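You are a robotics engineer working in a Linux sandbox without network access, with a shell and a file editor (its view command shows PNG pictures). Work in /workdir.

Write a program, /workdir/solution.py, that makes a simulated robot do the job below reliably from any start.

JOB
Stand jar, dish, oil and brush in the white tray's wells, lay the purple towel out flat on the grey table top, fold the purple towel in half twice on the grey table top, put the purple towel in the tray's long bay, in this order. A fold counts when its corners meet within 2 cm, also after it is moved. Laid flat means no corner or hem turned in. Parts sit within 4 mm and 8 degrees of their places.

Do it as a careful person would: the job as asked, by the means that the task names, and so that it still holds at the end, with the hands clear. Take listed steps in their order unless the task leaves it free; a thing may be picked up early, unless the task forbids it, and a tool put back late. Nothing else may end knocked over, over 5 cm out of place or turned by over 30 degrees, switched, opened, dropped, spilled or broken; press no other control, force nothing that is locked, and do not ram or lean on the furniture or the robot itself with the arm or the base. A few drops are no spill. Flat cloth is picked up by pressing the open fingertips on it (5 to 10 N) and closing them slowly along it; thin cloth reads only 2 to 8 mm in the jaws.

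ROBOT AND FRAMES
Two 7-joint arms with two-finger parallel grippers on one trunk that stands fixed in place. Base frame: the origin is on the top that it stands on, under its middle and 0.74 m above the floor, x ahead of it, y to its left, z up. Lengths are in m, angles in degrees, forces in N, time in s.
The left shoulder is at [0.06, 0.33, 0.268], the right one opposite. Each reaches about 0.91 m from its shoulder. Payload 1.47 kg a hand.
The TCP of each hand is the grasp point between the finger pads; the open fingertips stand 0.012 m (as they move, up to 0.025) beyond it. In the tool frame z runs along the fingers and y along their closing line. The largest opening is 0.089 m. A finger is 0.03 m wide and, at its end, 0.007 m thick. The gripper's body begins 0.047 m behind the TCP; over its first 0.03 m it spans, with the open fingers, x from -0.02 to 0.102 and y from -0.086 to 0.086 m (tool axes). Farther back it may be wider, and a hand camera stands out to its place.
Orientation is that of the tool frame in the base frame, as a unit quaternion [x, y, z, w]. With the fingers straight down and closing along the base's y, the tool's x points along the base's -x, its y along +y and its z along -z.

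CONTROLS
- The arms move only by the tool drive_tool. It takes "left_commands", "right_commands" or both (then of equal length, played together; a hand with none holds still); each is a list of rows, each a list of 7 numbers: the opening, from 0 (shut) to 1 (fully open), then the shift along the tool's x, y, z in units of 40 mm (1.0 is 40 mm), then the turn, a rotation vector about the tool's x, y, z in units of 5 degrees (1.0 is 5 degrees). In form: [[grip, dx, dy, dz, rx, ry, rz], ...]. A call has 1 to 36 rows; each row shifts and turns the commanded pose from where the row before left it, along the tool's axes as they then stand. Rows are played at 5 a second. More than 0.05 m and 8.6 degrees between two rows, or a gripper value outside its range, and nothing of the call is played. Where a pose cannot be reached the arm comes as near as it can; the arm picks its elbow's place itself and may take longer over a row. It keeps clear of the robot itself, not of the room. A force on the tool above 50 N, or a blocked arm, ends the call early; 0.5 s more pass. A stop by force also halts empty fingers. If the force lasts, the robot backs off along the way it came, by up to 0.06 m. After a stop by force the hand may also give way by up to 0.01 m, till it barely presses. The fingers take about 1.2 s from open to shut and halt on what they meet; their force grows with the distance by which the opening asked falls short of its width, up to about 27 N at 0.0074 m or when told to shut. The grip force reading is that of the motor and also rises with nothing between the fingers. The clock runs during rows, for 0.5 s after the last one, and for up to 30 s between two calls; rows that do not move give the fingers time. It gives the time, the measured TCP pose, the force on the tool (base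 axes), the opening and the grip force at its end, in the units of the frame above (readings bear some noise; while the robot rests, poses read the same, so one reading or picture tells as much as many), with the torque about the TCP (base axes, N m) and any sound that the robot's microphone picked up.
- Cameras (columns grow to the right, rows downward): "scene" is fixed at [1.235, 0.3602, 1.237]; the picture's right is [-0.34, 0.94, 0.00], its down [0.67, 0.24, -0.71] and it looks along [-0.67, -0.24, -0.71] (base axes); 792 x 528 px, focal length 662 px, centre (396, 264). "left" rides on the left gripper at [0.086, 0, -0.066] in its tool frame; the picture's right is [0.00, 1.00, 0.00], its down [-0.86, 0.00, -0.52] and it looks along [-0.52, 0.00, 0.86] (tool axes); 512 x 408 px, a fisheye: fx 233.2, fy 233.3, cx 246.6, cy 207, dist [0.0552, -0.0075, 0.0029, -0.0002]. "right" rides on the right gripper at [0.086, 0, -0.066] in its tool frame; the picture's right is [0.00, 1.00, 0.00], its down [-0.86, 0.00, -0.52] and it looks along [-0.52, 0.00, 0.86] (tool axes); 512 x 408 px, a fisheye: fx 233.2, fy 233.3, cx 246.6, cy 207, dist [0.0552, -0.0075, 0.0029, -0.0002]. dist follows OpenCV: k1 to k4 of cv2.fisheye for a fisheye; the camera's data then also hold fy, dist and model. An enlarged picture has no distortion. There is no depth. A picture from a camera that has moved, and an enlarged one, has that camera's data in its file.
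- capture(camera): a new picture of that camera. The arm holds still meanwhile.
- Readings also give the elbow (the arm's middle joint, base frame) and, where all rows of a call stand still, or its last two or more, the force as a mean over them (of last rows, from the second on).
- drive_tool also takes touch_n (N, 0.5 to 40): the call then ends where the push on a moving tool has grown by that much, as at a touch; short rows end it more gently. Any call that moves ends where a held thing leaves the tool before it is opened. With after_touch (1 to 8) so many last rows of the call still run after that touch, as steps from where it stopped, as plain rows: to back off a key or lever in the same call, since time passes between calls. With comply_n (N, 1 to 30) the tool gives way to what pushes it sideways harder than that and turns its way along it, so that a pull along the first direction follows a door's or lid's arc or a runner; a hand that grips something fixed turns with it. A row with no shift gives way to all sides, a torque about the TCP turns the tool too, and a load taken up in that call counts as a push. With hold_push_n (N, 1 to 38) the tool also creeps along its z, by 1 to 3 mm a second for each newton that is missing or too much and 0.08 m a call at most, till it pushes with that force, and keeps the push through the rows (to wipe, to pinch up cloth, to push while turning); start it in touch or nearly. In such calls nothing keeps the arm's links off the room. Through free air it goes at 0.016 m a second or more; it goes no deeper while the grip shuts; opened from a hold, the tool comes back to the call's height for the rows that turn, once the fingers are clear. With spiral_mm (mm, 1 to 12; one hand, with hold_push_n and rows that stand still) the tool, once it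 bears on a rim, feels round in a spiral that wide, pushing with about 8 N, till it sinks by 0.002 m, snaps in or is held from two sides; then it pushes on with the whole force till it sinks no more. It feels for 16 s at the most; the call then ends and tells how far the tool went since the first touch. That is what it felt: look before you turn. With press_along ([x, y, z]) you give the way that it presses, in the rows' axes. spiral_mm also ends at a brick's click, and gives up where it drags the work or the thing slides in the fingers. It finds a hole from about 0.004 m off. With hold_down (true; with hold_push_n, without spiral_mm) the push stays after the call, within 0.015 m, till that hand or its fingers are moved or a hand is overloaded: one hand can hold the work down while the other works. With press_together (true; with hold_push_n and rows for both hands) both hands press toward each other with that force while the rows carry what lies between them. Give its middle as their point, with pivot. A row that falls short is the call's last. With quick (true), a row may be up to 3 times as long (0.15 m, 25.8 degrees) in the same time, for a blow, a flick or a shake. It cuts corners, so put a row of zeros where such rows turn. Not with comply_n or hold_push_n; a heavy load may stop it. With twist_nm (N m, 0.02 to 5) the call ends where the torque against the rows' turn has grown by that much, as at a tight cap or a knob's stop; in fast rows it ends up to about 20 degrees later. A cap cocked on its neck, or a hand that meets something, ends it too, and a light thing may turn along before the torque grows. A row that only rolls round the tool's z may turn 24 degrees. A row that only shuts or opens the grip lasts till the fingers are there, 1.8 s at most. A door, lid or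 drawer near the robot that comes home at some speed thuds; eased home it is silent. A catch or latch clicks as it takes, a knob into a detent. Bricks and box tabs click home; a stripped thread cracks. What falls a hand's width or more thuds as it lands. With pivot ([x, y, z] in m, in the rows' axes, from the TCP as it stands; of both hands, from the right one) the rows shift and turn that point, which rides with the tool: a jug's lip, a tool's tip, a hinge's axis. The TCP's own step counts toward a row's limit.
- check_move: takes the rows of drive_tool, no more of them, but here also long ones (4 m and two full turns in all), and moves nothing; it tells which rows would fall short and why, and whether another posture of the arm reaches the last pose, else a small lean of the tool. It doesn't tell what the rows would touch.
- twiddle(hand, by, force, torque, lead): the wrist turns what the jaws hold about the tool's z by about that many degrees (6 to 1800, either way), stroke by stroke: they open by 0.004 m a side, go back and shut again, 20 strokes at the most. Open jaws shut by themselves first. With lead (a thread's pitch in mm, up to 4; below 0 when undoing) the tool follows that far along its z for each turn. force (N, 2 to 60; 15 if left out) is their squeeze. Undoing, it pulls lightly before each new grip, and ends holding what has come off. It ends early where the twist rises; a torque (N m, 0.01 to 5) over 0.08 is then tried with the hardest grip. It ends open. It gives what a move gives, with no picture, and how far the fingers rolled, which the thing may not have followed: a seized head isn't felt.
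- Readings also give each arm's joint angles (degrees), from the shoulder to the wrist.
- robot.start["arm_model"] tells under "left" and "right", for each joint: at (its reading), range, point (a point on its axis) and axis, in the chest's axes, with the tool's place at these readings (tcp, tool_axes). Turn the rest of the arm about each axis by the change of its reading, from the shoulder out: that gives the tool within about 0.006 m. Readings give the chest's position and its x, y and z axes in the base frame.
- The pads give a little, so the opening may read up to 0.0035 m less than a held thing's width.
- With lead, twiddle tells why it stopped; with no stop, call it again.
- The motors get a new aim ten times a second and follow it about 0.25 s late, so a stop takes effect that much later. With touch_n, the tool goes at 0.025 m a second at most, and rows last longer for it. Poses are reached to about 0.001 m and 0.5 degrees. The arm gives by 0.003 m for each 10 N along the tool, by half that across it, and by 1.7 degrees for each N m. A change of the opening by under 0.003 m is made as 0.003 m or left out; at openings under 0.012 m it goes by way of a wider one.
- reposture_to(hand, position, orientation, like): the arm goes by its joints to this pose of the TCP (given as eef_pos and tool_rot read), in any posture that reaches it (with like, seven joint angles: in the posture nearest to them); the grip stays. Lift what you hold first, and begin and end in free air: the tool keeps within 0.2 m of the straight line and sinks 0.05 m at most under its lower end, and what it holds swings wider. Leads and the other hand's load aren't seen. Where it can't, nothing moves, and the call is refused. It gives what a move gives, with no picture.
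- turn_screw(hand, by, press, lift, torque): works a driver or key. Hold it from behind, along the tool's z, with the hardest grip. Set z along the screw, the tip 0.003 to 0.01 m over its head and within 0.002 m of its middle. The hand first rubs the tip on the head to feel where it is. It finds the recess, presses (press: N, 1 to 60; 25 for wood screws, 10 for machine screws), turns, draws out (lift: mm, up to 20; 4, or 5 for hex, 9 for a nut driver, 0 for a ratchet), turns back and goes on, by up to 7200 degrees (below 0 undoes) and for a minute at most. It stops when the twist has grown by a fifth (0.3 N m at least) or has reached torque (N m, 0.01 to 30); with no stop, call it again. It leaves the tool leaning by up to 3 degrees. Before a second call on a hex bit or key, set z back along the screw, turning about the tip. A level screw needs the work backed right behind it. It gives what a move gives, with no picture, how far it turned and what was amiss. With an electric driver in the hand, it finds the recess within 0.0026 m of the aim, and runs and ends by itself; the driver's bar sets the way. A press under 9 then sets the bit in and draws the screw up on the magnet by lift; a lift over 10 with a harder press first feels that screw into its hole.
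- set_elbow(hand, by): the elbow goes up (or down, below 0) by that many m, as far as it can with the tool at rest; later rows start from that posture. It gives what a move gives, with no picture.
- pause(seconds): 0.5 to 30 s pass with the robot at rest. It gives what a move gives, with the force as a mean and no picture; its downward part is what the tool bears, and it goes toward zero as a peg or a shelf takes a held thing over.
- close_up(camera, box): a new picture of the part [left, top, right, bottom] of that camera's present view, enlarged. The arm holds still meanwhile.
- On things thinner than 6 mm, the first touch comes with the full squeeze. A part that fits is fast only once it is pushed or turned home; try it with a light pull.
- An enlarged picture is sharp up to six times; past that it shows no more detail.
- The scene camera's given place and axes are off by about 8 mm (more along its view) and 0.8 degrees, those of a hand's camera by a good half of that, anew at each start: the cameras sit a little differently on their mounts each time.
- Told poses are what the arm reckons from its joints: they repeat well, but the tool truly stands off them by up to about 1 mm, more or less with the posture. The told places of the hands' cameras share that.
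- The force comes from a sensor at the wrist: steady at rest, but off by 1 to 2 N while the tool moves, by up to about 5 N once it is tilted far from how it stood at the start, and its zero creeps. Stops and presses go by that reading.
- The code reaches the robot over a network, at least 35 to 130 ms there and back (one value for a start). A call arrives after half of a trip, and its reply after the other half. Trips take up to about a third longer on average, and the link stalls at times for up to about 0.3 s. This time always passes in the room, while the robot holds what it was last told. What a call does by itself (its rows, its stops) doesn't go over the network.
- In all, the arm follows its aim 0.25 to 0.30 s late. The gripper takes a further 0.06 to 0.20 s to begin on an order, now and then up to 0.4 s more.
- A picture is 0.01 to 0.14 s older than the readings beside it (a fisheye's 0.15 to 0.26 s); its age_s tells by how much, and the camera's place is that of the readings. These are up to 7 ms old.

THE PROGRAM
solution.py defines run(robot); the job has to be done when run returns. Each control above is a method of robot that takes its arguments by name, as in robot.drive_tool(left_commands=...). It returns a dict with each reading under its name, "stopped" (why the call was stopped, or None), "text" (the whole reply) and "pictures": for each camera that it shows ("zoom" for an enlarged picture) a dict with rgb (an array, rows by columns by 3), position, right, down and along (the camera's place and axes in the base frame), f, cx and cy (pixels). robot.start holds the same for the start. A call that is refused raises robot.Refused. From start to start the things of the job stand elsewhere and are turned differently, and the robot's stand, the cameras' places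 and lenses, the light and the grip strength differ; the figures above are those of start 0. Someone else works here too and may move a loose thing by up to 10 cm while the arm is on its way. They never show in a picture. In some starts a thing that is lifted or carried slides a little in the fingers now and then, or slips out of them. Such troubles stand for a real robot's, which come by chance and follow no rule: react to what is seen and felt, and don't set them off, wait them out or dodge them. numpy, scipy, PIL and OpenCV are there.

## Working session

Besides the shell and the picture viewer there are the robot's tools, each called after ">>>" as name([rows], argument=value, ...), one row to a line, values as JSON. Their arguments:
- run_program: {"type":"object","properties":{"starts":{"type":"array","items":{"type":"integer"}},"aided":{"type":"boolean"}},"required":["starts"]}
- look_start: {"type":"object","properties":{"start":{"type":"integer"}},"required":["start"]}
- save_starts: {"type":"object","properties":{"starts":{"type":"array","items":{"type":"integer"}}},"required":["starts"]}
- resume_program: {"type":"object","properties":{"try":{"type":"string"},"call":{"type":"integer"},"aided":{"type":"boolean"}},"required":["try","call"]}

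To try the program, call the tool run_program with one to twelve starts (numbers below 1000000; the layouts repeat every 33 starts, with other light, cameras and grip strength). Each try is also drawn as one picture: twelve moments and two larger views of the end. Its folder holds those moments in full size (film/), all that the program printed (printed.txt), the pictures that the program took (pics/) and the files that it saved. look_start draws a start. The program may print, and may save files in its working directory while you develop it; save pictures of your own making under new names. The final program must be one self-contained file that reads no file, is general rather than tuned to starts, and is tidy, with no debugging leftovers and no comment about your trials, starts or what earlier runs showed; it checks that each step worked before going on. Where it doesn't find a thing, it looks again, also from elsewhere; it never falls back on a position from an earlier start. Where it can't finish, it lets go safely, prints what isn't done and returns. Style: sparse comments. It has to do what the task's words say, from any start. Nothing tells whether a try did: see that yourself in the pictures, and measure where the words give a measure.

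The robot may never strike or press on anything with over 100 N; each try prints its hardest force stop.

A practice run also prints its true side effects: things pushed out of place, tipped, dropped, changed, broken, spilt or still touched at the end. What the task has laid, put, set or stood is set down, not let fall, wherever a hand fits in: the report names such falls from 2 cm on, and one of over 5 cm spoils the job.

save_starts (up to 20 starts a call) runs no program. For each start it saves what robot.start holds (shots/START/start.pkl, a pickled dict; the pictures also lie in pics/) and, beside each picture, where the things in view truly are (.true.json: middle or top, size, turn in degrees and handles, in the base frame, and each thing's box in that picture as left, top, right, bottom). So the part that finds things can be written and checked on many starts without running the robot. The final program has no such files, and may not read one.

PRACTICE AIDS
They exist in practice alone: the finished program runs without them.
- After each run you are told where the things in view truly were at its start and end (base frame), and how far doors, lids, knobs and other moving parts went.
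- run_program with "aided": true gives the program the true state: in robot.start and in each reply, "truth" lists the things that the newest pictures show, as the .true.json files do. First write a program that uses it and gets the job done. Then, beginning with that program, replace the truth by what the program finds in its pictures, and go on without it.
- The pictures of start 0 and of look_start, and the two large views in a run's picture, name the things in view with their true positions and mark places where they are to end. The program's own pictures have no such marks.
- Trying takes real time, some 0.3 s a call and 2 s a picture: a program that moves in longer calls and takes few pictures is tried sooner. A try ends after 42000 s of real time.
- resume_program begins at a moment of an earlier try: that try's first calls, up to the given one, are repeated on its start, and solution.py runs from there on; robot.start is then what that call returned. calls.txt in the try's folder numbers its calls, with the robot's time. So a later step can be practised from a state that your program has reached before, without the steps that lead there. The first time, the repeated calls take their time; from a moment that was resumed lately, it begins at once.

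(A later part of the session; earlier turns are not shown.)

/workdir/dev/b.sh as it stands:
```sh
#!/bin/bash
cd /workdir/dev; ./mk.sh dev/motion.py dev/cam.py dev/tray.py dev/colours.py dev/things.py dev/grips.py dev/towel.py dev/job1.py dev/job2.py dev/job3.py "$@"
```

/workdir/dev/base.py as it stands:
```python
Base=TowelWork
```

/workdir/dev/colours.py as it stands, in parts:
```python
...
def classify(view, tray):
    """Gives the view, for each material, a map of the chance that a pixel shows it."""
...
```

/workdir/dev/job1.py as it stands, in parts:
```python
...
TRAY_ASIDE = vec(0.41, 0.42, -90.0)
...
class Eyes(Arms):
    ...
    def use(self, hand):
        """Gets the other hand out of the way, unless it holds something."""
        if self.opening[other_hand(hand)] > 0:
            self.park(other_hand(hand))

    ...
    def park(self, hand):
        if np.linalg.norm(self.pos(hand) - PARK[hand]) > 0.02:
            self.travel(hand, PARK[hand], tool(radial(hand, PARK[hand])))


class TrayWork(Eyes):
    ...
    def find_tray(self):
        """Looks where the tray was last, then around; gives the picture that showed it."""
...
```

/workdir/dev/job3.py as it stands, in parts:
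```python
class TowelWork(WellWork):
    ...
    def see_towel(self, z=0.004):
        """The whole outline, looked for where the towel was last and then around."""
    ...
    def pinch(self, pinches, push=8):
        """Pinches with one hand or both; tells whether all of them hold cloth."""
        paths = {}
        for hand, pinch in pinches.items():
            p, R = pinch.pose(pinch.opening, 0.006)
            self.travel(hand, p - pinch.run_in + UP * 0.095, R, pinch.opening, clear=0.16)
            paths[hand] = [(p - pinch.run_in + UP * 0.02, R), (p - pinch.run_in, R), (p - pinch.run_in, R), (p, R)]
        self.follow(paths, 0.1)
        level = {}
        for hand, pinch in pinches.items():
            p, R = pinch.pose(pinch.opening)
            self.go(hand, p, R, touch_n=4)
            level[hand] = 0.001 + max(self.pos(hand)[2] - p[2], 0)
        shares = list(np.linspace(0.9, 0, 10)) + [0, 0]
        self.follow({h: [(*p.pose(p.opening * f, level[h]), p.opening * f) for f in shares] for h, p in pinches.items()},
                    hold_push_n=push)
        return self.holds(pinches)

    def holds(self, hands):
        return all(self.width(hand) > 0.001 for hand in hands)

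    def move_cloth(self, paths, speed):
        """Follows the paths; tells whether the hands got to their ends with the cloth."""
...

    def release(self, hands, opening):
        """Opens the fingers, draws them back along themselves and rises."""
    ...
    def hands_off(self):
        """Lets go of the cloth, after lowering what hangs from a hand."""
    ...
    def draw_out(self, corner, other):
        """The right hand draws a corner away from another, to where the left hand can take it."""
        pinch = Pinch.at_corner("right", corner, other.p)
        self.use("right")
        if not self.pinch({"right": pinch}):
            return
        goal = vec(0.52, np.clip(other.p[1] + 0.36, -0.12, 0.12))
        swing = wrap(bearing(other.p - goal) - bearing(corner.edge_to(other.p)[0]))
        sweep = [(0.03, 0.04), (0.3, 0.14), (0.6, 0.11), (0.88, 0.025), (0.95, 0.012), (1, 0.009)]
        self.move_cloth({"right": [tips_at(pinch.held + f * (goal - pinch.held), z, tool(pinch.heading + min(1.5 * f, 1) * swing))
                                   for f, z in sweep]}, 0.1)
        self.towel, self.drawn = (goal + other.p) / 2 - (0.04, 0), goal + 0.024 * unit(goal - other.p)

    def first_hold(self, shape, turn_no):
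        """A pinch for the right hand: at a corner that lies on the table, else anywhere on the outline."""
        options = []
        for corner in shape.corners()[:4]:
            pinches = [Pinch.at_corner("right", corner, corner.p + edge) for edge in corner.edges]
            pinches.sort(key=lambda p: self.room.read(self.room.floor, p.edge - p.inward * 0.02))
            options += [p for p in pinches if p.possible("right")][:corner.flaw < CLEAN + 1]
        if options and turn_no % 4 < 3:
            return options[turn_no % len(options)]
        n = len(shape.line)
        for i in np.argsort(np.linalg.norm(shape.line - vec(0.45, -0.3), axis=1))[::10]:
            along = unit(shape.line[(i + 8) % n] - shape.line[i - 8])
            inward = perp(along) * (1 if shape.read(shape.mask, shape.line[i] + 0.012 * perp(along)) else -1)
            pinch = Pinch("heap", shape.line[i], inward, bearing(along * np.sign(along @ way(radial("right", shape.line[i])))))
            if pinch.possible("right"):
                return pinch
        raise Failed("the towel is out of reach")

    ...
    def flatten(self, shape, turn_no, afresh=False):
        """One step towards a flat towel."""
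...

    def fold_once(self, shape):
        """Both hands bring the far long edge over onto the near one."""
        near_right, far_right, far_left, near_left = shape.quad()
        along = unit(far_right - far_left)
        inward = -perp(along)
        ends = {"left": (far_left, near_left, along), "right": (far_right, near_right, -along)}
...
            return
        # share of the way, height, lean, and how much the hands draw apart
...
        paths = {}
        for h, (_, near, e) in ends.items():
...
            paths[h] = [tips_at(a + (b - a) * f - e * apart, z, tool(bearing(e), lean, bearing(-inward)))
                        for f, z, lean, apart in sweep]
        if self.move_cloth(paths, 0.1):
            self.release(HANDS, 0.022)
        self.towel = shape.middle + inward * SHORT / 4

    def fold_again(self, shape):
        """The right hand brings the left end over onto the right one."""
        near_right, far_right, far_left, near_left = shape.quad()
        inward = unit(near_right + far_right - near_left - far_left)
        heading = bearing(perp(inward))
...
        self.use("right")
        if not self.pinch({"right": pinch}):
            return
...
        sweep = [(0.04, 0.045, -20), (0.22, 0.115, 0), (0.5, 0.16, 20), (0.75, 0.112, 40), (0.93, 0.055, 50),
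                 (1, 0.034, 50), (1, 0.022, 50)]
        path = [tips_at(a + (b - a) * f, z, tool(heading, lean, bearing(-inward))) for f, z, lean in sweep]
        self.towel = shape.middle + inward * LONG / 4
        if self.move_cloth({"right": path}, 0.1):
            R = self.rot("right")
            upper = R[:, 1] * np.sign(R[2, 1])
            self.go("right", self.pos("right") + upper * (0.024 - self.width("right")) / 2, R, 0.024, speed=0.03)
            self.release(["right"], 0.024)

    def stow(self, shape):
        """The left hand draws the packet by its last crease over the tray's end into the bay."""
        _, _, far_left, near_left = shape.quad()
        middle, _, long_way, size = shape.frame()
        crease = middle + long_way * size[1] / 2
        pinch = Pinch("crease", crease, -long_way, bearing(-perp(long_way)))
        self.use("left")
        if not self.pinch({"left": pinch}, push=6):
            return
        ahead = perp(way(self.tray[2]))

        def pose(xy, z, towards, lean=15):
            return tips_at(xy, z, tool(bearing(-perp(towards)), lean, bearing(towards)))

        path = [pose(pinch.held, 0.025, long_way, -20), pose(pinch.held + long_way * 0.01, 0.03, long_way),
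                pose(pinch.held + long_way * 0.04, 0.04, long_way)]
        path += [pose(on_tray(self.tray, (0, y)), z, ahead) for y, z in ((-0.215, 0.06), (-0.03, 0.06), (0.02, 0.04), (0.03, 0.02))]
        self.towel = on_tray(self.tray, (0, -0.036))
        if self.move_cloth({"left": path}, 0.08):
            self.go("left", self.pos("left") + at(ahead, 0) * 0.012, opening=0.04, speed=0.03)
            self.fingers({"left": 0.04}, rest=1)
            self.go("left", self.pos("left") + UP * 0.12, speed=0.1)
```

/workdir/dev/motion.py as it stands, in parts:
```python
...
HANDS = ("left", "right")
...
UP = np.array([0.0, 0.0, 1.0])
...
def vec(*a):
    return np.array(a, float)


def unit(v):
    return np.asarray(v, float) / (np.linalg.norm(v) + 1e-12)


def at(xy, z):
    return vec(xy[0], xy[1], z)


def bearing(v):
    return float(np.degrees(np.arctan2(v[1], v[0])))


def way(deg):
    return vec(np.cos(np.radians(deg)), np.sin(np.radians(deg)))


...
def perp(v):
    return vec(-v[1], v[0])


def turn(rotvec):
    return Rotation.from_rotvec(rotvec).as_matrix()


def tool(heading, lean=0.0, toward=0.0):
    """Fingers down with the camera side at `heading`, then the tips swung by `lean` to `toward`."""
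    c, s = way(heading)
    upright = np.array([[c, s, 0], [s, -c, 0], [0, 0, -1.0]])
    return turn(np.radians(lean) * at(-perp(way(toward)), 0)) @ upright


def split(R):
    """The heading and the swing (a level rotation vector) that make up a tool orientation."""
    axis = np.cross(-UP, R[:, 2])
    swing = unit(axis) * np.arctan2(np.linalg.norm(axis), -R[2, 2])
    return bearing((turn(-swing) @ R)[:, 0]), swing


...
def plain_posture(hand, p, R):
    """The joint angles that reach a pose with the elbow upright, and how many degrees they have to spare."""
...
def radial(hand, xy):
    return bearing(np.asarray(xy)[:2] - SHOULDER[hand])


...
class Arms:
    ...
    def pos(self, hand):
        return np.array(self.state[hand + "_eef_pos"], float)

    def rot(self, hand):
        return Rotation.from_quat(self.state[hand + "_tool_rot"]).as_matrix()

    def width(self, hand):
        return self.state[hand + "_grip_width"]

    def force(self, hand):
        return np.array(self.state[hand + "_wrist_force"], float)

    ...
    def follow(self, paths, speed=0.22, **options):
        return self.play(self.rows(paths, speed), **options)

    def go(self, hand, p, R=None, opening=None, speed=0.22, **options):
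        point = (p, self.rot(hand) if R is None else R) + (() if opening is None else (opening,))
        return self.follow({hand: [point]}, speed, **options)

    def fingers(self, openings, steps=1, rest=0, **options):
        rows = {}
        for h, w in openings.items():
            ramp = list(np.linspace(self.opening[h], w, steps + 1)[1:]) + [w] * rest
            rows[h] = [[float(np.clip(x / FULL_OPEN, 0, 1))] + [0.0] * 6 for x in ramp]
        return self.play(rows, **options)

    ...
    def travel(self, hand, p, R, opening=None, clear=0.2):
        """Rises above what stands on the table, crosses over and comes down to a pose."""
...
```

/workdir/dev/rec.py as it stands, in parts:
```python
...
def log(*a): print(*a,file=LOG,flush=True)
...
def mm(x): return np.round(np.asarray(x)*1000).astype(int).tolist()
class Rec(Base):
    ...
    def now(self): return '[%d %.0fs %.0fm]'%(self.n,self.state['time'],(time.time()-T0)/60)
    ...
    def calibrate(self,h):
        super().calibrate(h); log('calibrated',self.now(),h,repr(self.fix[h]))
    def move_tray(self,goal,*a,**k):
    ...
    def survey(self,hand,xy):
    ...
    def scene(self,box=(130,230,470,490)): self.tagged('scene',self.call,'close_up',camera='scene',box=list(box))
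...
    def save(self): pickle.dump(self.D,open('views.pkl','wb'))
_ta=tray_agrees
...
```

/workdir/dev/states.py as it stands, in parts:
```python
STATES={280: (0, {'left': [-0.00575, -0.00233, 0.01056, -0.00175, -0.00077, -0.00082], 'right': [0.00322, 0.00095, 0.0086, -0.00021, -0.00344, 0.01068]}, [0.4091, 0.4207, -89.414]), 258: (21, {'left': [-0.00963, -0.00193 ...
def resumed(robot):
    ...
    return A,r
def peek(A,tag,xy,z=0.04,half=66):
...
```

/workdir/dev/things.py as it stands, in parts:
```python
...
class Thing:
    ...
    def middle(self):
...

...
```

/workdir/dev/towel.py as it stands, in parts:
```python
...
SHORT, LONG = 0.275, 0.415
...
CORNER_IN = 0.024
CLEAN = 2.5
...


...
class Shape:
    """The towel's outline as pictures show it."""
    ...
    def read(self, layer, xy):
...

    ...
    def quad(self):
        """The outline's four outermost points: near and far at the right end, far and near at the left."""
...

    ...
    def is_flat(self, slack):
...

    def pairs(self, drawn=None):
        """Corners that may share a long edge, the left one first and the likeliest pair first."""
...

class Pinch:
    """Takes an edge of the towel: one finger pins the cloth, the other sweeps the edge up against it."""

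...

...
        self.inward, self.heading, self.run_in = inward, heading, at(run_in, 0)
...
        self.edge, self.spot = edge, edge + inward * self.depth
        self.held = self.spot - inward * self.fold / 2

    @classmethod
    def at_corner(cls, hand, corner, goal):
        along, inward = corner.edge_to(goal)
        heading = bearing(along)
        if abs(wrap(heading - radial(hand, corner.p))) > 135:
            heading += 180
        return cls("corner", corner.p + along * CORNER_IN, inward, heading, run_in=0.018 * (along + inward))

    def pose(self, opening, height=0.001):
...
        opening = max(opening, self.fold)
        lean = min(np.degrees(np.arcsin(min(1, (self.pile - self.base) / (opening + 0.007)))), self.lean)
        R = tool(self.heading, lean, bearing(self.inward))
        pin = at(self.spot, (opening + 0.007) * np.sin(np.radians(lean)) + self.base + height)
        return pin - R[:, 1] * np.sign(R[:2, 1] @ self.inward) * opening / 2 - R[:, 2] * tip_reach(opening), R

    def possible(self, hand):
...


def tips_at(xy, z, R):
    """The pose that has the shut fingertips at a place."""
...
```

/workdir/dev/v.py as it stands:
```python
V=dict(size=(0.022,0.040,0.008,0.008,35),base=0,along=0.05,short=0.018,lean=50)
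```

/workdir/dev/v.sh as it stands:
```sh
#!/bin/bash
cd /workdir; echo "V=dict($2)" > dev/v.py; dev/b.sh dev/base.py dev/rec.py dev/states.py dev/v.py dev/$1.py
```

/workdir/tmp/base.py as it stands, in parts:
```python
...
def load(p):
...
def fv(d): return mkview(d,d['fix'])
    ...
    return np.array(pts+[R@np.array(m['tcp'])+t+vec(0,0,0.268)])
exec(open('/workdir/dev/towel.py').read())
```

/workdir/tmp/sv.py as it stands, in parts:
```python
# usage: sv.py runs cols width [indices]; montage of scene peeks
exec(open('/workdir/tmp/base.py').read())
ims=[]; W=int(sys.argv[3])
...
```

View /workdir/tmp/a.jpg

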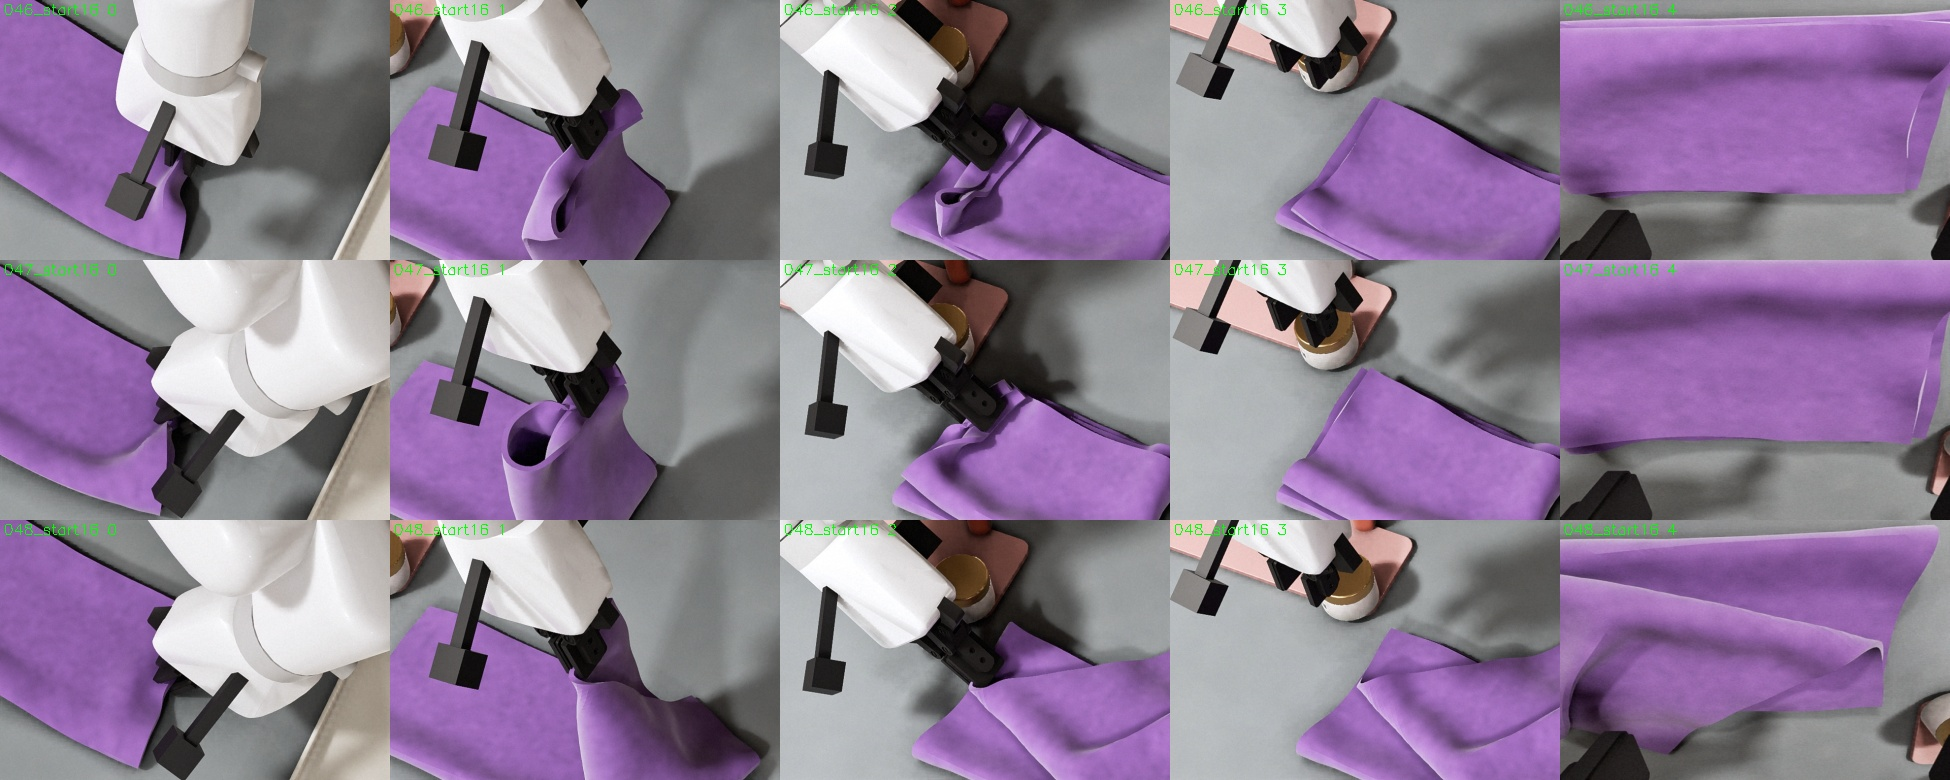

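```bash
cd /workdir; python3 - <<'E'
p='dev/towel.py'; s=open(p).read()
a=s.index("class Pinch:"); b=s.index("    @classmethod")
s=s[:a]+'''class Pinch:
    """Takes an edge of the towel: one finger pins the cloth, the other sweeps the edge up against it."""

    # how far in it pins, opening, width of the ridge, heights under the inner and the outer finger, greatest lean
    KINDS = {"corner": (0.030, 0.048, 0.008, 0.004, 0, 20), "heap": (0.036, 0.054, 0.012, 0.008, 0, 30),
             "one ply": (0.038, 0.034, 0.006, 0.003, 0.003, 0), "two plies": (0.044, 0.040, 0.012, 0.006, 0.006, 0),
             "crease": (0.036, 0.06, 0.014, 0.015, 0, 20)}

    def __init__(self, kind, edge, inward, heading, run_in=(0, 0)):
        self.inward, self.heading, self.run_in = inward, heading, at(run_in, 0)
        self.depth, self.opening, self.fold, self.pile, self.base, self.lean = self.KINDS[kind]
        self.edge, self.spot = edge, edge + inward * self.depth
        self.held = self.spot - inward * self.fold / 2

'''+s[b:]
s=s.replace("return cls(corner.p + along","return cls(\"corner\", corner.p + along")
s=s.replace('"""Leans so that the outer fingertip runs on the table while the inner one rests on the cloth."""','"""Leans so that both fingertips rest on what is under them."""')
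s=s.replace("np.arcsin(min(1, self.pile / (opening + 0.007)))","np.arcsin(min(1, (self.pile - self.base) / (opening + 0.007)))")
s=s.replace("np.sin(np.radians(lean)) + height)","np.sin(np.radians(lean)) + self.base + height)")
open(p,'w').write(s)

p='dev/job3.py'; s=open(p).read()
s=s.replace('''Pinch(shape.line[i], inward, bearing(along * np.sign(along @ way(radial("right", shape.line[i])))), 2)''','''Pinch("heap", shape.line[i], inward, bearing(along * np.sign(along @ way(radial("right", shape.line[i])))))''')
s=s.replace("(0.3, LIFT), (0.6, LIFT * 0.8)","(0.3, 0.14), (0.6, 0.11)")
s=s.replace('''        return not self.follow(paths, speed) and self.holds(paths)
''','''        legs = [{h: path[part] for h, path in paths.items()} for part in (slice(1), slice(1, None))]
        return all(not self.follow(leg, speed) and self.holds(leg) for leg in legs)
''')
a=s.index("    def fold_once("); b=s.index("    def stow(")
s=s[:a]+'''    def fold_once(self, shape):
        """Both hands bring the far long edge over onto the near one."""
        near_right, far_right, far_left, near_left = shape.quad()
        along = unit(far_right - far_left)
        inward = -perp(along)
        ends = {"left": (far_left, near_left, along), "right": (far_right, near_right, -along)}
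        pinches = {h: Pinch("one ply", far + CORNER_IN * e, inward, bearing(e)) for h, (far, _, e) in ends.items()}
        if not self.pinch(pinches):
            return
        # share of the way, height, lean, and how much the hands draw apart
        sweep = [(0.07, 0.035, 0, 0.001), (0.22, 0.07, 0, 0.002), (0.5, 0.09, 3, 0.002),
                 (0.78, 0.065, 5, 0.002), (0.98, 0.035, 5, 0.002), (1, 0.015, 5, 0.001)]
        paths = {}
        for h, (_, near, e) in ends.items():
            a, b = pinches[h].held, near + CORNER_IN * e - inward * 0.044 + along * PLY_SHIFT
            paths[h] = [tips_at(a + (b - a) * f - e * apart, z, tool(bearing(e), lean, bearing(-inward)))
                        for f, z, lean, apart in sweep]
        if self.move_cloth(paths, 0.1):
            self.release(HANDS, 0.022)
        self.towel = shape.middle + inward * SHORT / 4

    def fold_again(self, shape):
        """The right hand brings the left end over onto the right one."""
        near_right, far_right, far_left, near_left = shape.quad()
        inward = unit(near_right + far_right - near_left - far_left)
        heading = bearing(perp(inward))
        pinch = Pinch("two plies", near_left + unit(far_left - near_left) * 0.05, inward, heading)
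        self.use("right")
        if not self.pinch({"right": pinch}):
            return
        a, b = pinch.held, near_right + unit(far_right - near_right) * 0.05 - inward * 0.04
        sweep = [(0.04, 0.045, -20), (0.22, 0.115, 0), (0.5, 0.16, 20), (0.75, 0.112, 40), (0.93, 0.055, 50),
                 (1, 0.034, 50), (1, 0.022, 50)]
        path = [tips_at(a + (b - a) * f, z, tool(heading, lean, bearing(-inward))) for f, z, lean in sweep]
        self.towel = shape.middle + inward * LONG / 4
        if self.move_cloth({"right": path}, 0.1):
            R = self.rot("right")
            upper = R[:, 1] * np.sign(R[2, 1])
            self.go("right", self.pos("right") + upper * (0.024 - self.width("right")) / 2, R, 0.024, speed=0.03)
            self.release(["right"], 0.024)

'''+s[b:]
s=s.replace("Pinch(crease, -long_way, bearing(-perp(long_way)), 4)",'Pinch("crease", crease, -long_way, bearing(-perp(long_way)))')
open(p,'w').write(s)
p='dev/towel.py'; s=open(p).read()
s=s.replace("CLEAN = 2.5\n","CLEAN = 2.5\nPLY_SHIFT = 0.003  # the inner ply of a second fold comes out longer\n")
open(p,'w').write(s)
p='dev/rec.py'; s=open(p).read()
s=s.replace("    def save(self)","""    def gaps(self,tag):
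        C=np.array(self.T['purple towel']['own_corners']); a=C[0]-C[3]; n=unit(np.array(self.T['purple towel']['centre'])[:2]-C[:,:2].mean(0))
        ang=self.tray[2] if tag[0] in 'SH' else 0; Q=turn(vec(0,0,-np.radians(ang))); C=C@Q.T
        log(tag,self.now(),'1-0',mm(C[1]-C[0]),'2-3',mm(C[2]-C[3]),*(['0-3',mm(C[0]-C[3]),'SPREAD',mm(np.linalg.norm(C[:,None,:2]-C[None,:,:2],axis=-1).max())] if tag!='ONCE' else []))
    def save(self)""")
open(p,'w').write(s)
E
cat > dev/e24.py <<'E'
def run(robot):
    A=Rec(robot); A.limit=900
    try:
        A.find_tray(); A.calibrate('left'); A.calibrate('right')
        home=A.move_tray(TRAY_ASIDE); A.room.survey(A.tray)
        for k in range(6):
            s=A.see_towel()
            if s.is_flat(0.016): break
            A.flatten(s,k); A.hands_off()
        log('FLAT',A.now(),s.is_flat(0.016))
        if s.is_flat(0.016):
            A.fold_once(s); A.hands_off(); s=A.see_towel(0.008); A.gaps('ONCE')
            A.fold_again(s); A.hands_off(); s=A.see_towel(0.014); A.gaps('TWICE'); A.scene()
            A.move_tray(vec(max(s.middle[0],0.38),0.28,0))
            s=A.see_towel(0.014); A.stow(s); A.hands_off(); s=A.see_towel(0.018); A.gaps('STOWED')
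            A.move_tray(home); A.see_towel(0.018); A.gaps('HOME'); A.park('left')
    except Exception:
        log(traceback.format_exc()); print('EXC',traceback.format_exc()[-100:])
    finally: A.save()
E
dev/b.sh dev/base.py dev/rec.py dev/e24.py
```

```text
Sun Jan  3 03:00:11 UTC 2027
```

>>> run_program(starts=[2,10,24,26,30], aided=true)

```text
start 2: the program ran to its end; ended at 438 s after 254 calls; force stops 0; side effects: none; picture: runs/049_start2/film.png
truly, at the start (base frame, m): manicure tray middle [0.451, 0.306, 0.009], turned 164.0 degrees; hand cream jar middle [0.268, -0.288, 0.025], turned 87.0 degrees; dappen dish middle [0.299, -0.407, 0.021], turned 96.0 degrees; cuticle oil bottle middle [0.247, -0.351, 0.044], turned 55.0 degrees; dust brush middle [0.174, -0.485, 0.012], turned 73.0 degrees; purple towel middle [0.473, -0.371, 0.022], its own corners [[0.4, -0.289, 0.027], [0.603, -0.349, 0.004], [0.461, -0.484, 0.003], [0.477, -0.295, 0.007]], 28% lying open; grey table top top [0.225, -0.05, 0.0], turned 90.0 degrees; tray's long bay top [0.461, 0.341, 0.004], turned 164.0 degrees; care board middle [0.263, -0.373, 0.003], turned 87.0 degrees
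truly, at the end (base frame, m): manicure tray middle [0.383, 0.278, 0.009], turned 1.0 degrees; hand cream jar middle [0.268, -0.288, 0.025], turned 87.0 degrees; dappen dish middle [0.299, -0.407, 0.021], turned 96.0 degrees; cuticle oil bottle middle [0.247, -0.351, 0.044], turned 55.0 degrees; dust brush middle [0.174, -0.485, 0.012], turned 73.0 degrees; purple towel middle [0.397, 0.216, 0.017], its own corners [[0.253, 0.213, 0.027], [0.364, 0.115, 0.047], [0.373, 0.103, 0.033], [0.351, 0.098, 0.026]], 35% lying open; grey table top top [0.225, -0.05, 0.0], turned 90.0 degrees; tray's long bay top [0.383, 0.242, 0.004], turned 1.0 degrees; care board middle [0.263, -0.373, 0.003], turned 87.0 degrees
EXC  Failed("the tray would not go to its place")
<run_path>.Failed: the tray would not go to its place

start 10: the program ran to its end; ended at 388 s after 236 calls; force stops 0; side effects: none; picture: runs/049_start10/film.png
truly, at the start (base frame, m): manicure tray middle [0.32, 0.268, 0.009], turned -116.0 degrees; hand cream jar middle [0.272, -0.26, 0.025], turned 85.0 degrees; dappen dish middle [0.221, -0.374, 0.021], turned 59.0 degrees; cuticle oil bottle middle [0.179, -0.241, 0.013], turned 86.0 degrees; dust brush middle [0.297, -0.463, 0.044], turned -113.0 degrees; purple towel middle [0.46, -0.417, 0.022], its own corners [[0.388, -0.335, 0.027], [0.59, -0.395, 0.004], [0.448, -0.53, 0.003], [0.465, -0.341, 0.007]], 27% lying open; grey table top top [0.225, -0.05, 0.0], turned 90.0 degrees; tray's long bay top [0.287, 0.284, 0.004], turned -116.0 degrees
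truly, at the end (base frame, m): manicure tray middle [0.321, 0.267, 0.009], turned -115.0 degrees; hand cream jar middle [0.272, -0.26, 0.025], turned 85.0 degrees; dappen dish middle [0.221, -0.374, 0.021], turned 59.0 degrees; cuticle oil bottle middle [0.179, -0.241, 0.013], turned 86.0 degrees; dust brush middle [0.297, -0.463, 0.044], turned -113.0 degrees; purple towel middle [0.268, 0.282, 0.016], its own corners [[0.204, 0.374, 0.026], [0.182, 0.371, 0.023], [0.202, 0.369, 0.012], [0.211, 0.386, 0.007]], 28% lying open; grey table top top [0.225, -0.05, 0.0], turned 90.0 degrees; tray's long bay top [0.288, 0.283, 0.004], turned -115.0 degrees; care board middle [0.265, -0.345, 0.003], turned 85.0 degrees

start 24: the program ran to its end; ended at 99 s after 58 calls; force stops 0; side effects: none; picture: runs/049_start24/film.png
truly, at the start (base frame, m): manicure tray middle [0.437, 0.32, 0.009], turned -153.0 degrees; hand cream jar middle [0.212, -0.28, 0.024], turned -122.0 degrees; dappen dish middle [0.282, -0.425, 0.021], turned -115.0 degrees; cuticle oil bottle middle [0.173, -0.387, 0.013], turned 91.0 degrees; dust brush middle [0.179, -0.439, 0.012], turned -102.0 degrees; purple towel middle [0.444, -0.346, 0.022], its own corners [[0.348, -0.293, 0.027], [0.559, -0.282, 0.004], [0.471, -0.456, 0.003], [0.422, -0.273, 0.007]], 27% lying open; grey table top top [0.225, -0.05, 0.0], turned 90.0 degrees; tray's long bay top [0.42, 0.352, 0.004], turned -153.0 degrees; care board middle [0.265, -0.37, 0.003], turned 90.0 degrees
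truly, at the end (base frame, m): manicure tray middle [0.411, 0.42, 0.009], turned -90.0 degrees; hand cream jar middle [0.212, -0.28, 0.024], turned -122.0 degrees; dappen dish middle [0.282, -0.425, 0.021], turned -115.0 degrees; cuticle oil bottle middle [0.173, -0.387, 0.013], turned 91.0 degrees; dust brush middle [0.179, -0.439, 0.012], turned -102.0 degrees; purple towel middle [0.444, -0.346, 0.022], its own corners [[0.348, -0.293, 0.027], [0.559, -0.282, 0.004], [0.471, -0.456, 0.003], [0.422, -0.273, 0.007]], 27% lying open; grey table top top [0.225, -0.05, 0.0], turned 90.0 degrees; tray's long bay top [0.375, 0.42, 0.004], turned -90.0 degrees; care board middle [0.265, -0.37, 0.003], turned 90.0 degrees
EXC ^^^^^^^^^^^^^^^^^^^^^
TypeError: slice indices must be integers or None or have an __index__ method

start 26: the program ran to its end; ended at 428 s after 240 calls; force stops 0; side effects: none; picture: runs/049_start26/film.png
truly, at the start (base frame, m): manicure tray middle [0.39, 0.304, 0.009], turned 139.0 degrees; hand cream jar middle [0.249, -0.253, 0.025], turned -79.0 degrees; dappen dish middle [0.293, -0.378, 0.021], turned 63.0 degrees; cuticle oil bottle middle [0.226, -0.328, 0.044], turned -93.0 degrees; dust brush middle [0.232, -0.462, 0.044], turned 169.0 degrees; purple towel middle [0.482, -0.296, 0.022], its own corners [[0.407, -0.216, 0.027], [0.611, -0.27, 0.004], [0.474, -0.409, 0.003], [0.484, -0.22, 0.007]], 27% lying open; grey table top top [0.225, -0.05, 0.0], turned 90.0 degrees; tray's long bay top [0.413, 0.331, 0.004], turned 139.0 degrees; care board middle [0.254, -0.372, 0.003], turned 90.0 degrees
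truly, at the end (base frame, m): manicure tray middle [0.392, 0.304, 0.009], turned 140.0 degrees; hand cream jar middle [0.249, -0.253, 0.025], turned -79.0 degrees; dappen dish middle [0.293, -0.378, 0.021], turned 63.0 degrees; cuticle oil bottle middle [0.226, -0.328, 0.044], turned -93.0 degrees; dust brush middle [0.232, -0.462, 0.044], turned 169.0 degrees; purple towel middle [0.467, 0.368, 0.021], its own corners [[0.585, 0.49, 0.003], [0.489, 0.384, 0.007], [0.292, 0.329, 0.007], [0.466, 0.526, 0.003]], 42% lying open; grey table top top [0.225, -0.05, 0.0], turned 90.0 degrees; tray's long bay top [0.415, 0.331, 0.004], turned 140.0 degrees; care board middle [0.254, -0.372, 0.003], turned 90.0 degrees

start 30: the program ran to its end; ended at 379 s after 213 calls; force stops 0; side effects: none; picture: runs/049_start30/film.png
truly, at the start (base frame, m): manicure tray middle [0.414, 0.279, 0.009], turned 159.0 degrees; hand cream jar middle [0.209, -0.308, 0.023], turned -163.0 degrees; dappen dish middle [0.316, -0.461, 0.02], turned 130.0 degrees; cuticle oil bottle middle [0.36, -0.35, 0.013], turned 83.0 degrees; dust brush middle [0.179, -0.484, 0.013], turned -63.0 degrees; purple towel middle [0.491, -0.334, 0.022], its own corners [[0.407, -0.263, 0.027], [0.616, -0.292, 0.004], [0.496, -0.447, 0.003], [0.484, -0.258, 0.007]], 27% lying open; grey table top top [0.225, -0.05, 0.0], turned 90.0 degrees; tray's long bay top [0.427, 0.313, 0.004], turned 159.0 degrees; care board middle [0.265, -0.37, 0.003], turned 90.0 degrees
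truly, at the end (base frame, m): manicure tray middle [0.415, 0.279, 0.009], turned 160.0 degrees; hand cream jar middle [0.209, -0.308, 0.023], turned -163.0 degrees; dappen dish middle [0.316, -0.461, 0.02], turned 130.0 degrees; cuticle oil bottle middle [0.36, -0.35, 0.013], turned 83.0 degrees; dust brush middle [0.179, -0.484, 0.013], turned -63.0 degrees; purple towel middle [0.364, -0.073, 0.014], its own corners [[0.214, -0.005, 0.003], [0.393, -0.178, 0.044], [0.382, -0.201, 0.016], [0.315, -0.2, 0.003]], 37% lying open; grey table top top [0.225, -0.05, 0.0], turned 90.0 degrees; tray's long bay top [0.427, 0.313, 0.004], turned 160.0 degrees
```

```bash
cd /workdir; for d in runs/049_*; do echo == $d; grep -E "^(FLAT|ONCE|TWICE|STOWED|HOME|!!| pinch| laid|<run)" $d/log.txt | cut -c1-200; done
```

```text
== runs/049_start10
 pinch [63 107s 2m] True right [567, -407] hd 32 w 8.0 dz -2
 pinch [83 148s 4m] True left [529, -111] hd -84 w 7.6 dz -2 right [533, -414] hd 91 w 6.9 dz -2
 laid 0.353
FLAT [100 177s 5m] True
 pinch [108 198s 6m] True left [577, 202] hd -89 w 3.7 dz -0 right [583, -157] hd 91 w 4.4 dz -0
ONCE [122 218s 7m] 1-0 [-4, -9, 5] 2-3 [21, 0, 12]
 pinch [127 232s 8m] True right [361, 225] hd 2 w 8.5 dz -0
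TWICE [146 258s 9m] 1-0 [3, -27, -9] 2-3 [20, 0, 6] 0-3 [19, 1, 19] SPREAD 34
 pinch [183 319s 10m] True left [371, 29] hd 7 w 8.5 dz 6
STOWED [202 342s 11m] 1-0 [5, -23, 0] 2-3 [20, -2, 6] 0-3 [15, -2, 18] SPREAD 32
HOME [235 385s 12m] 1-0 [12, -19, -3] 2-3 [19, -1, 5] 0-3 [14, -1, 19] SPREAD 33
== runs/049_start2
 pinch [63 108s 2m] True right [580, -361] hd 33 w 6.0 dz -2
 pinch [83 144s 3m] True left [519, -108] hd -62 w 4.7 dz -2 right [497, -441] hd 68 w 4.7 dz -2
 laid 0.354
FLAT [100 172s 5m] True
 pinch [108 194s 6m] True left [576, 205] hd -88 w 8.8 dz -1 right [586, -156] hd 92 w 3.1 dz -1
ONCE [122 214s 6m] 1-0 [-2, -8, 6] 2-3 [21, 1, 12]
 pinch [127 224s 7m] True right [359, 226] hd 3 w 4.7 dz -1
TWICE [140 244s 7m] 1-0 [93, -95, 30] 2-3 [21, 1, 10] 0-3 [-83, 109, 0] SPREAD 150
 pinch [171 306s 9m] True left [363, 58] hd -2 w 7.5 dz 0
STOWED [184 325s 10m] 1-0 [102, -98, 20] 2-3 [21, 4, 9] 0-3 [-89, 116, 2] SPREAD 157
<run_path>.Failed: the tray would not go to its place
== runs/049_start24
== runs/049_start26
 pinch [64 114s 2m] True right [590, -283] hd 35 w 3.5 dz -1
 pinch [84 150s 3m] True left [529, -34] hd -65 w 5.3 dz -0 right [546, -326] hd 91 w 4.4 dz -2
 laid 0.366
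FLAT [101 180s 5m] True
 pinch [109 202s 5m] False left [581, 198] hd -90 w 0.0 dz -0 right [583, -164] hd 90 w 2.9 dz 0
ONCE [121 221s 6m] 1-0 [268, 2, 2] 2-3 [267, 8, 0]
 pinch [126 232s 6m] True right [364, 218] hd 1 w 4.4 dz -3
TWICE [139 253s 7m] 1-0 [73, 240, -10] 2-3 [272, 1, 0] 0-3 [13, -10, 14] SPREAD 295
!! [170 310s 8m] drive_tool  ['left hand out of reach, approached as far as the arm can: row 4 (row 4: the arm is stretched; short by 0.0 m and 0.0 degrees)']
 pinch [170 310s 8m] True left [584, -78] hd -90 w 36.1 dz 2
STOWED [184 333s 9m] 1-0 [-18, 132, 4] 2-3 [10, 257, 4] 0-3 [-91, -39, 0] SPREAD 313
HOME [239 425s 11m] 1-0 [4, 143, 4] 2-3 [4, 263, 4] 0-3 [-114, -50, 0] SPREAD 334
== runs/049_start30
 pinch [63 113s 2m] True right [597, -309] hd 43 w 7.2 dz -2
 pinch [83 152s 4m] True left [507, -72] hd -126 w 6.0 dz -2 right [544, -371] hd 91 w 6.5 dz -2
 laid 0.390
FLAT [100 183s 5m] True
 pinch [108 201s 6m] True left [578, 189] hd -89 w 3.6 dz -1 right [585, -175] hd 91 w 4.1 dz -0
ONCE [122 222s 6m] 1-0 [74, -10, 13] 2-3 [65, 0, 22]
 pinch [127 233s 7m] True right [368, 211] hd -0 w 5.5 dz 2
TWICE [140 254s 8m] 1-0 [169, -187, 39] 2-3 [67, -2, 13] 0-3 [-88, 208, 0] SPREAD 261
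 pinch [171 310s 9m] True left [305, 73] hd 23 w 19.9 dz 3
!! [172 311s 9m] drive_tool stopped in row 1 (left hand): the held thing left the tool; the commanded pose is now the measured one []
STOWED [189 333s 9m] 1-0 [180, -172, 41] 2-3 [67, -1, 13] 0-3 [-102, 195, 0] SPREAD 258
HOME [213 379s 10m] 1-0 [-228, 99, 41] 2-3 [-63, -23, 13] 0-3 [163, -147, 0] SPREAD 258
```

```bash
cd /workdir; grep outline runs/049_start24/log.txt | cut -c1-250; python3 - <<'E'
exec(open('/workdir/tmp/base.py').read())
D=[d for d in load('runs/049_start24/views.pkl') if d['tag']=='towel'][-2:]
s=Shape([classify(fv(d),vec(0.41,0.42,-90)) for d in D],0.004)
for a,b in s.pairs():
    P=Pinch.at_corner('right',a,b.p); print(a.p,b.p,P.heading,P.inward,P.possible('right'),[(np.round(j).astype(int).tolist(),round(s)) for j,s in (plain_posture('right',*P.pose(w,z)) for w,z in ((0,0),(P.opening,0),(P.opening,0.1)))])
s=open('dev/states.py').read(); exec(s.split('\n')[0])
for r,n in ((2,100),(10,100),(26,101),(30,100)):
    D=load('runs/049_start%d/views.pkl'%r); fx={h:[d['fix'] for d in D if d['cam']==h][-1].round(5).tolist() for h in HANDS}
    d=[d for d in D if d['n']==n][0]; STATES[round(d['state']['time'],1)]=(r,fx,d['tray'].round(4).tolist())
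open('dev/states.py','w').write('STATES=%r\n'%STATES+s.split('\n',1)[1])
p='dev/job3.py'; s=open(p).read()
s=s.replace('''            options += [p for p in pinches if p.possible("right")][:corner.flaw < CLEAN + 1]''','''            options += [p for p in pinches if p.possible("right") and corner.flaw < CLEAN + 1][:1]''')
s=s.replace('''        shares = list(np.linspace(0.9, 0, 10)) + [0, 0]
''','''        shares = [1] * 5 + list(np.linspace(0.9, 0, 10)) + [0, 0]
''')
open(p,'w').write(s)
E
cat > dev/e27.py <<'E'
def pinch(A,pinches,push=8):
    paths = {}
    for hand, pinch in pinches.items():
        p, R = pinch.pose(pinch.opening, 0.006)
        A.travel(hand, p + UP * 0.095, R, pinch.opening, clear=0.16); paths[hand] = [(p + UP * 0.02, R), (p, R)]
    A.follow(paths, 0.1)
    def rep(t): print(t,*['%s w %.1f dz %.1f F %s'%(h[0],A.width(h)*1000,1000*(A.pos(h)-P.pose(A.width(h),0)[0])[2],np.round(A.force(h),1)) for h,P in pinches.items()])
    for hand, pinch in pinches.items(): A.go(hand, *pinch.pose(pinch.opening,-0.002), touch_n=4)
    rep('touch')
    A.fingers({h:p.opening for h,p in pinches.items()},rest=4,hold_push_n=V['push']); rep('press')
    level={h:(A.pos(h)-P.pose(P.opening,0)[0])[2] for h,P in pinches.items()}
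    shares = list(np.linspace(1, 0, V['n']+1)[1:]) + [0, 0]
    A.follow({h: [(*p.pose(p.opening * f, level[h]), p.opening * f) for f in shares] for h, p in pinches.items()}, hold_push_n=V['push']); rep('shut')
    peek(A,'pinched',A.pos('right'))
    return A.holds(pinches)
def run(robot):
    A,r=resumed(robot); A.pinch=lambda P,push=8: pinch(A,P); Pinch.KINDS.update(V.get('kinds',{}))
    try:
        s=A.see_towel(); A.fold_once(s); A.hands_off(); s=A.see_towel(0.008); A.gaps('ONCE'); peek(A,'once',vec(0.36,-0.15))
        if V.get('two',1): A.fold_again(s); A.hands_off(); peek(A,'twice',vec(0.36,-0.1)); A.gaps('TWICE')
    except Exception:
        log(traceback.format_exc()); print('EXC',traceback.format_exc()[-100:])
    finally: A.save(); print(*[l for l in open('log.txt') if l[:4] in('ONCE','TWIC')])
E
dev/v.sh e27 "push=8,n=12"
```

```text
outline [52 92s 2m]  cover 0.26 size [193, 228] sides [136, 196, 178, 120] dent 37 [1 e4]1.0 [2 e3]1.6 x3.1 x3.8 x4.3 | TRUE [[348, -293, 27], [559, -282, 4], [471, -456, 3], [422, -273, 7]] top 53 open 0.27 spread 211
outline [58 98s 2m]  cover 0.25 size [191, 198] sides [96, 206, 182, 146] dent 30 [2 e2]1.5 x3.9 [3 e12]4.1 x4.9 x5.6 | TRUE [[348, -293, 27], [559, -282, 4], [471, -456, 3], [422, -273, 7]] top 53 open 0.27 spread 211
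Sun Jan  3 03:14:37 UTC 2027
```

>>> resume_program(try="049_start26", call=101, aided=true)

```text
start 26: the program ran to its end; ended at 262 s after 50 calls; force stops 0; side effects: none; picture: runs/050_start26/film.png
truly, at the start (base frame, m): manicure tray middle [0.39, 0.304, 0.009], turned 139.0 degrees; hand cream jar middle [0.249, -0.253, 0.025], turned -79.0 degrees; dappen dish middle [0.293, -0.378, 0.021], turned 63.0 degrees; cuticle oil bottle middle [0.226, -0.328, 0.044], turned -93.0 degrees; dust brush middle [0.232, -0.462, 0.044], turned 169.0 degrees; purple towel middle [0.482, -0.296, 0.022], its own corners [[0.407, -0.216, 0.027], [0.611, -0.27, 0.004], [0.474, -0.409, 0.003], [0.484, -0.22, 0.007]], 27% lying open; grey table top top [0.225, -0.05, 0.0], turned 90.0 degrees; tray's long bay top [0.413, 0.331, 0.004], turned 139.0 degrees; care board middle [0.254, -0.372, 0.003], turned 90.0 degrees
truly, at the end (base frame, m): manicure tray middle [0.41, 0.419, 0.009], turned -90.0 degrees; hand cream jar middle [0.249, -0.253, 0.025], turned -79.0 degrees; dappen dish middle [0.293, -0.378, 0.021], turned 63.0 degrees; cuticle oil bottle middle [0.226, -0.328, 0.044], turned -93.0 degrees; dust brush middle [0.232, -0.462, 0.044], turned 169.0 degrees; purple towel middle [0.435, -0.071, 0.008], its own corners [[0.321, -0.189, 0.021], [0.406, 0.05, 0.003], [0.577, -0.198, 0.003], [0.308, -0.187, 0.003]], 55% lying open; grey table top top [0.225, -0.05, 0.0], turned 90.0 degrees; tray's long bay top [0.374, 0.419, 0.004], turned -90.0 degrees; care board middle [0.254, -0.372, 0.003], turned 90.0 degrees
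touch l w 34.3 dz 2.0 F [-0.3  0.1  0.9] r w 33.7 dz 2.2 F [-0.1 -0.2  2. ]
press l w 34.8 dz 0.6 F [-1.9  0.5  7.5] r w 34.1 dz 0.8 F [-2.2 -0.6  9.3]
shut l w 4.0 dz 0.7 F [ 1.1 -1.   8.2] r w 4.8 dz 0.9 F [1.2 0.5 7.8]
touch r w 40.5 dz -1.1 F [-0.5 -0.3  1.3]
press r w 40.7 dz -2.3 F [-1. -2.  8.]
shut r w 4.4 dz -2.0 F [-0.3  1.   8.1]
ONCE [36 236s 6m] 1-0 [276, -16, 1] 2-3 [263, -6, 0]
 TWICE [50 262s 7m] 1-0 [85, 239, -18] 2-3 [269, -11, 0] 0-3 [13, -2, 18] SPREAD 301
```

>>> resume_program(try="049_start30", call=100, aided=true)

```text
start 30: the program ran to its end; ended at 261 s after 50 calls; force stops 0; side effects: none; picture: runs/051_start30/film.png
truly, at the start (base frame, m): manicure tray middle [0.414, 0.279, 0.009], turned 159.0 degrees; hand cream jar middle [0.209, -0.308, 0.023], turned -163.0 degrees; dappen dish middle [0.316, -0.461, 0.02], turned 130.0 degrees; cuticle oil bottle middle [0.36, -0.35, 0.013], turned 83.0 degrees; dust brush middle [0.179, -0.484, 0.013], turned -63.0 degrees; purple towel middle [0.491, -0.334, 0.022], its own corners [[0.407, -0.263, 0.027], [0.616, -0.292, 0.004], [0.496, -0.447, 0.003], [0.484, -0.258, 0.007]], 27% lying open; grey table top top [0.225, -0.05, 0.0], turned 90.0 degrees; tray's long bay top [0.427, 0.313, 0.004], turned 159.0 degrees; care board middle [0.265, -0.37, 0.003], turned 90.0 degrees
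truly, at the end (base frame, m): manicure tray middle [0.41, 0.421, 0.009], turned -90.0 degrees; hand cream jar middle [0.209, -0.308, 0.023], turned -163.0 degrees; dappen dish middle [0.316, -0.461, 0.02], turned 130.0 degrees; cuticle oil bottle middle [0.36, -0.35, 0.013], turned 83.0 degrees; dust brush middle [0.179, -0.484, 0.013], turned -63.0 degrees; purple towel middle [0.437, -0.076, 0.008], its own corners [[0.322, -0.197, 0.02], [0.397, 0.034, 0.004], [0.583, -0.187, 0.003], [0.312, -0.197, 0.003]], 54% lying open; grey table top top [0.225, -0.05, 0.0], turned 90.0 degrees; tray's long bay top [0.374, 0.421, 0.004], turned -90.0 degrees; care board middle [0.265, -0.37, 0.003], turned 90.0 degrees
touch l w 34.3 dz 1.8 F [-0.2  0.   1.2] r w 34.3 dz 1.7 F [ 0.4 -0.3  1.8]
press l w 34.8 dz 0.7 F [-2.1  0.7  7.5] r w 34.3 dz 0.4 F [-1.4 -0.7  7.8]
shut l w 4.8 dz 0.7 F [ 1.  -2.   7.7] r w 2.9 dz 0.6 F [2.4 1.2 8.2]
touch r w 40.3 dz -1.9 F [ 0.3 -0.8  2. ]
press r w 40.8 dz -3.2 F [-1.8 -2.5  8.3]
shut r w 4.8 dz -2.6 F [0.1 1.3 7.5]
ONCE [36 237s 6m] 1-0 [268, 2, 0] 2-3 [270, 14, 0]
 TWICE [50 261s 8m] 1-0 [75, 231, -16] 2-3 [271, 10, 0] 0-3 [10, 0, 17] SPREAD 289
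```

```bash
cd /workdir; grep -E "^(!!| moved|   )" runs/05[01]*/log.txt | cut -c1-220; python3 tmp/sv.py 050_start26,051_start30 4 480; python3 tmp/tv.py 049_start24 towel 4 0.9; cp tmp/a.jpg tmp/m0.jpg; python3 tmp/sv.py 050_start26,051_start30 4 460; python3 -c "
import cv2,numpy as np
a=cv2.imread('/workdir/tmp/a.jpg');b=cv2.imread('/workdir/tmp/m0.jpg');cv2.imwrite('/workdir/tmp/a.jpg',np.vstack([a,b[:,:a.shape[1]]]))"
```

```text
runs/050_start26/log.txt:   pinched [[312, 226, 3], [571, 213, 3], [558, -190, 2], [316, -193, 3]]
runs/050_start26/log.txt:!! [18 211s 6m] drive_tool stopped in row 2 (left hand): the held thing left the tool; the commanded pose is now the measured one []
runs/050_start26/log.txt: moved cloth [18 211s 6m] False left w 0.0 miss [177, 5, 14] right w 3.5 miss [172, 2, 14]
runs/050_start26/log.txt:   once [[312, 226, 3], [588, 210, 4], [577, -198, 3], [314, -192, 3]]
runs/050_start26/log.txt:   pinched [[324, 191, 29], [582, 213, 4], [577, -198, 3], [309, -188, 3]]
runs/050_start26/log.txt: moved cloth [46 257s 7m] True right w 3.5 miss [-1, -1, -1]
runs/050_start26/log.txt:   twice [[321, -189, 21], [406, 50, 3], [577, -198, 3], [308, -187, 3]]
runs/051_start30/log.txt:   pinched [[312, 216, 3], [560, 209, 3], [565, -197, 2], [318, -205, 3]]
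runs/051_start30/log.txt:!! [18 213s 6m] drive_tool stopped in row 2 (right hand): the held thing left the tool; the commanded pose is now the measured one []
runs/051_start30/log.txt: moved cloth [18 213s 6m] False left w 4.8 miss [175, 4, 15] right w 0.0 miss [173, 5, 14]
runs/051_start30/log.txt:   once [[312, 216, 3], [580, 218, 3], [583, -187, 3], [313, -201, 3]]
runs/051_start30/log.txt:   pinched [[326, 183, 26], [580, 218, 3], [583, -187, 3], [312, -197, 3]]
runs/051_start30/log.txt: moved cloth [46 256s 7m] True right w 4.1 miss [0, -1, 0]
runs/051_start30/log.txt:   twice [[322, -197, 20], [397, 34, 4], [583, -187, 3], [312, -197, 3]]
```

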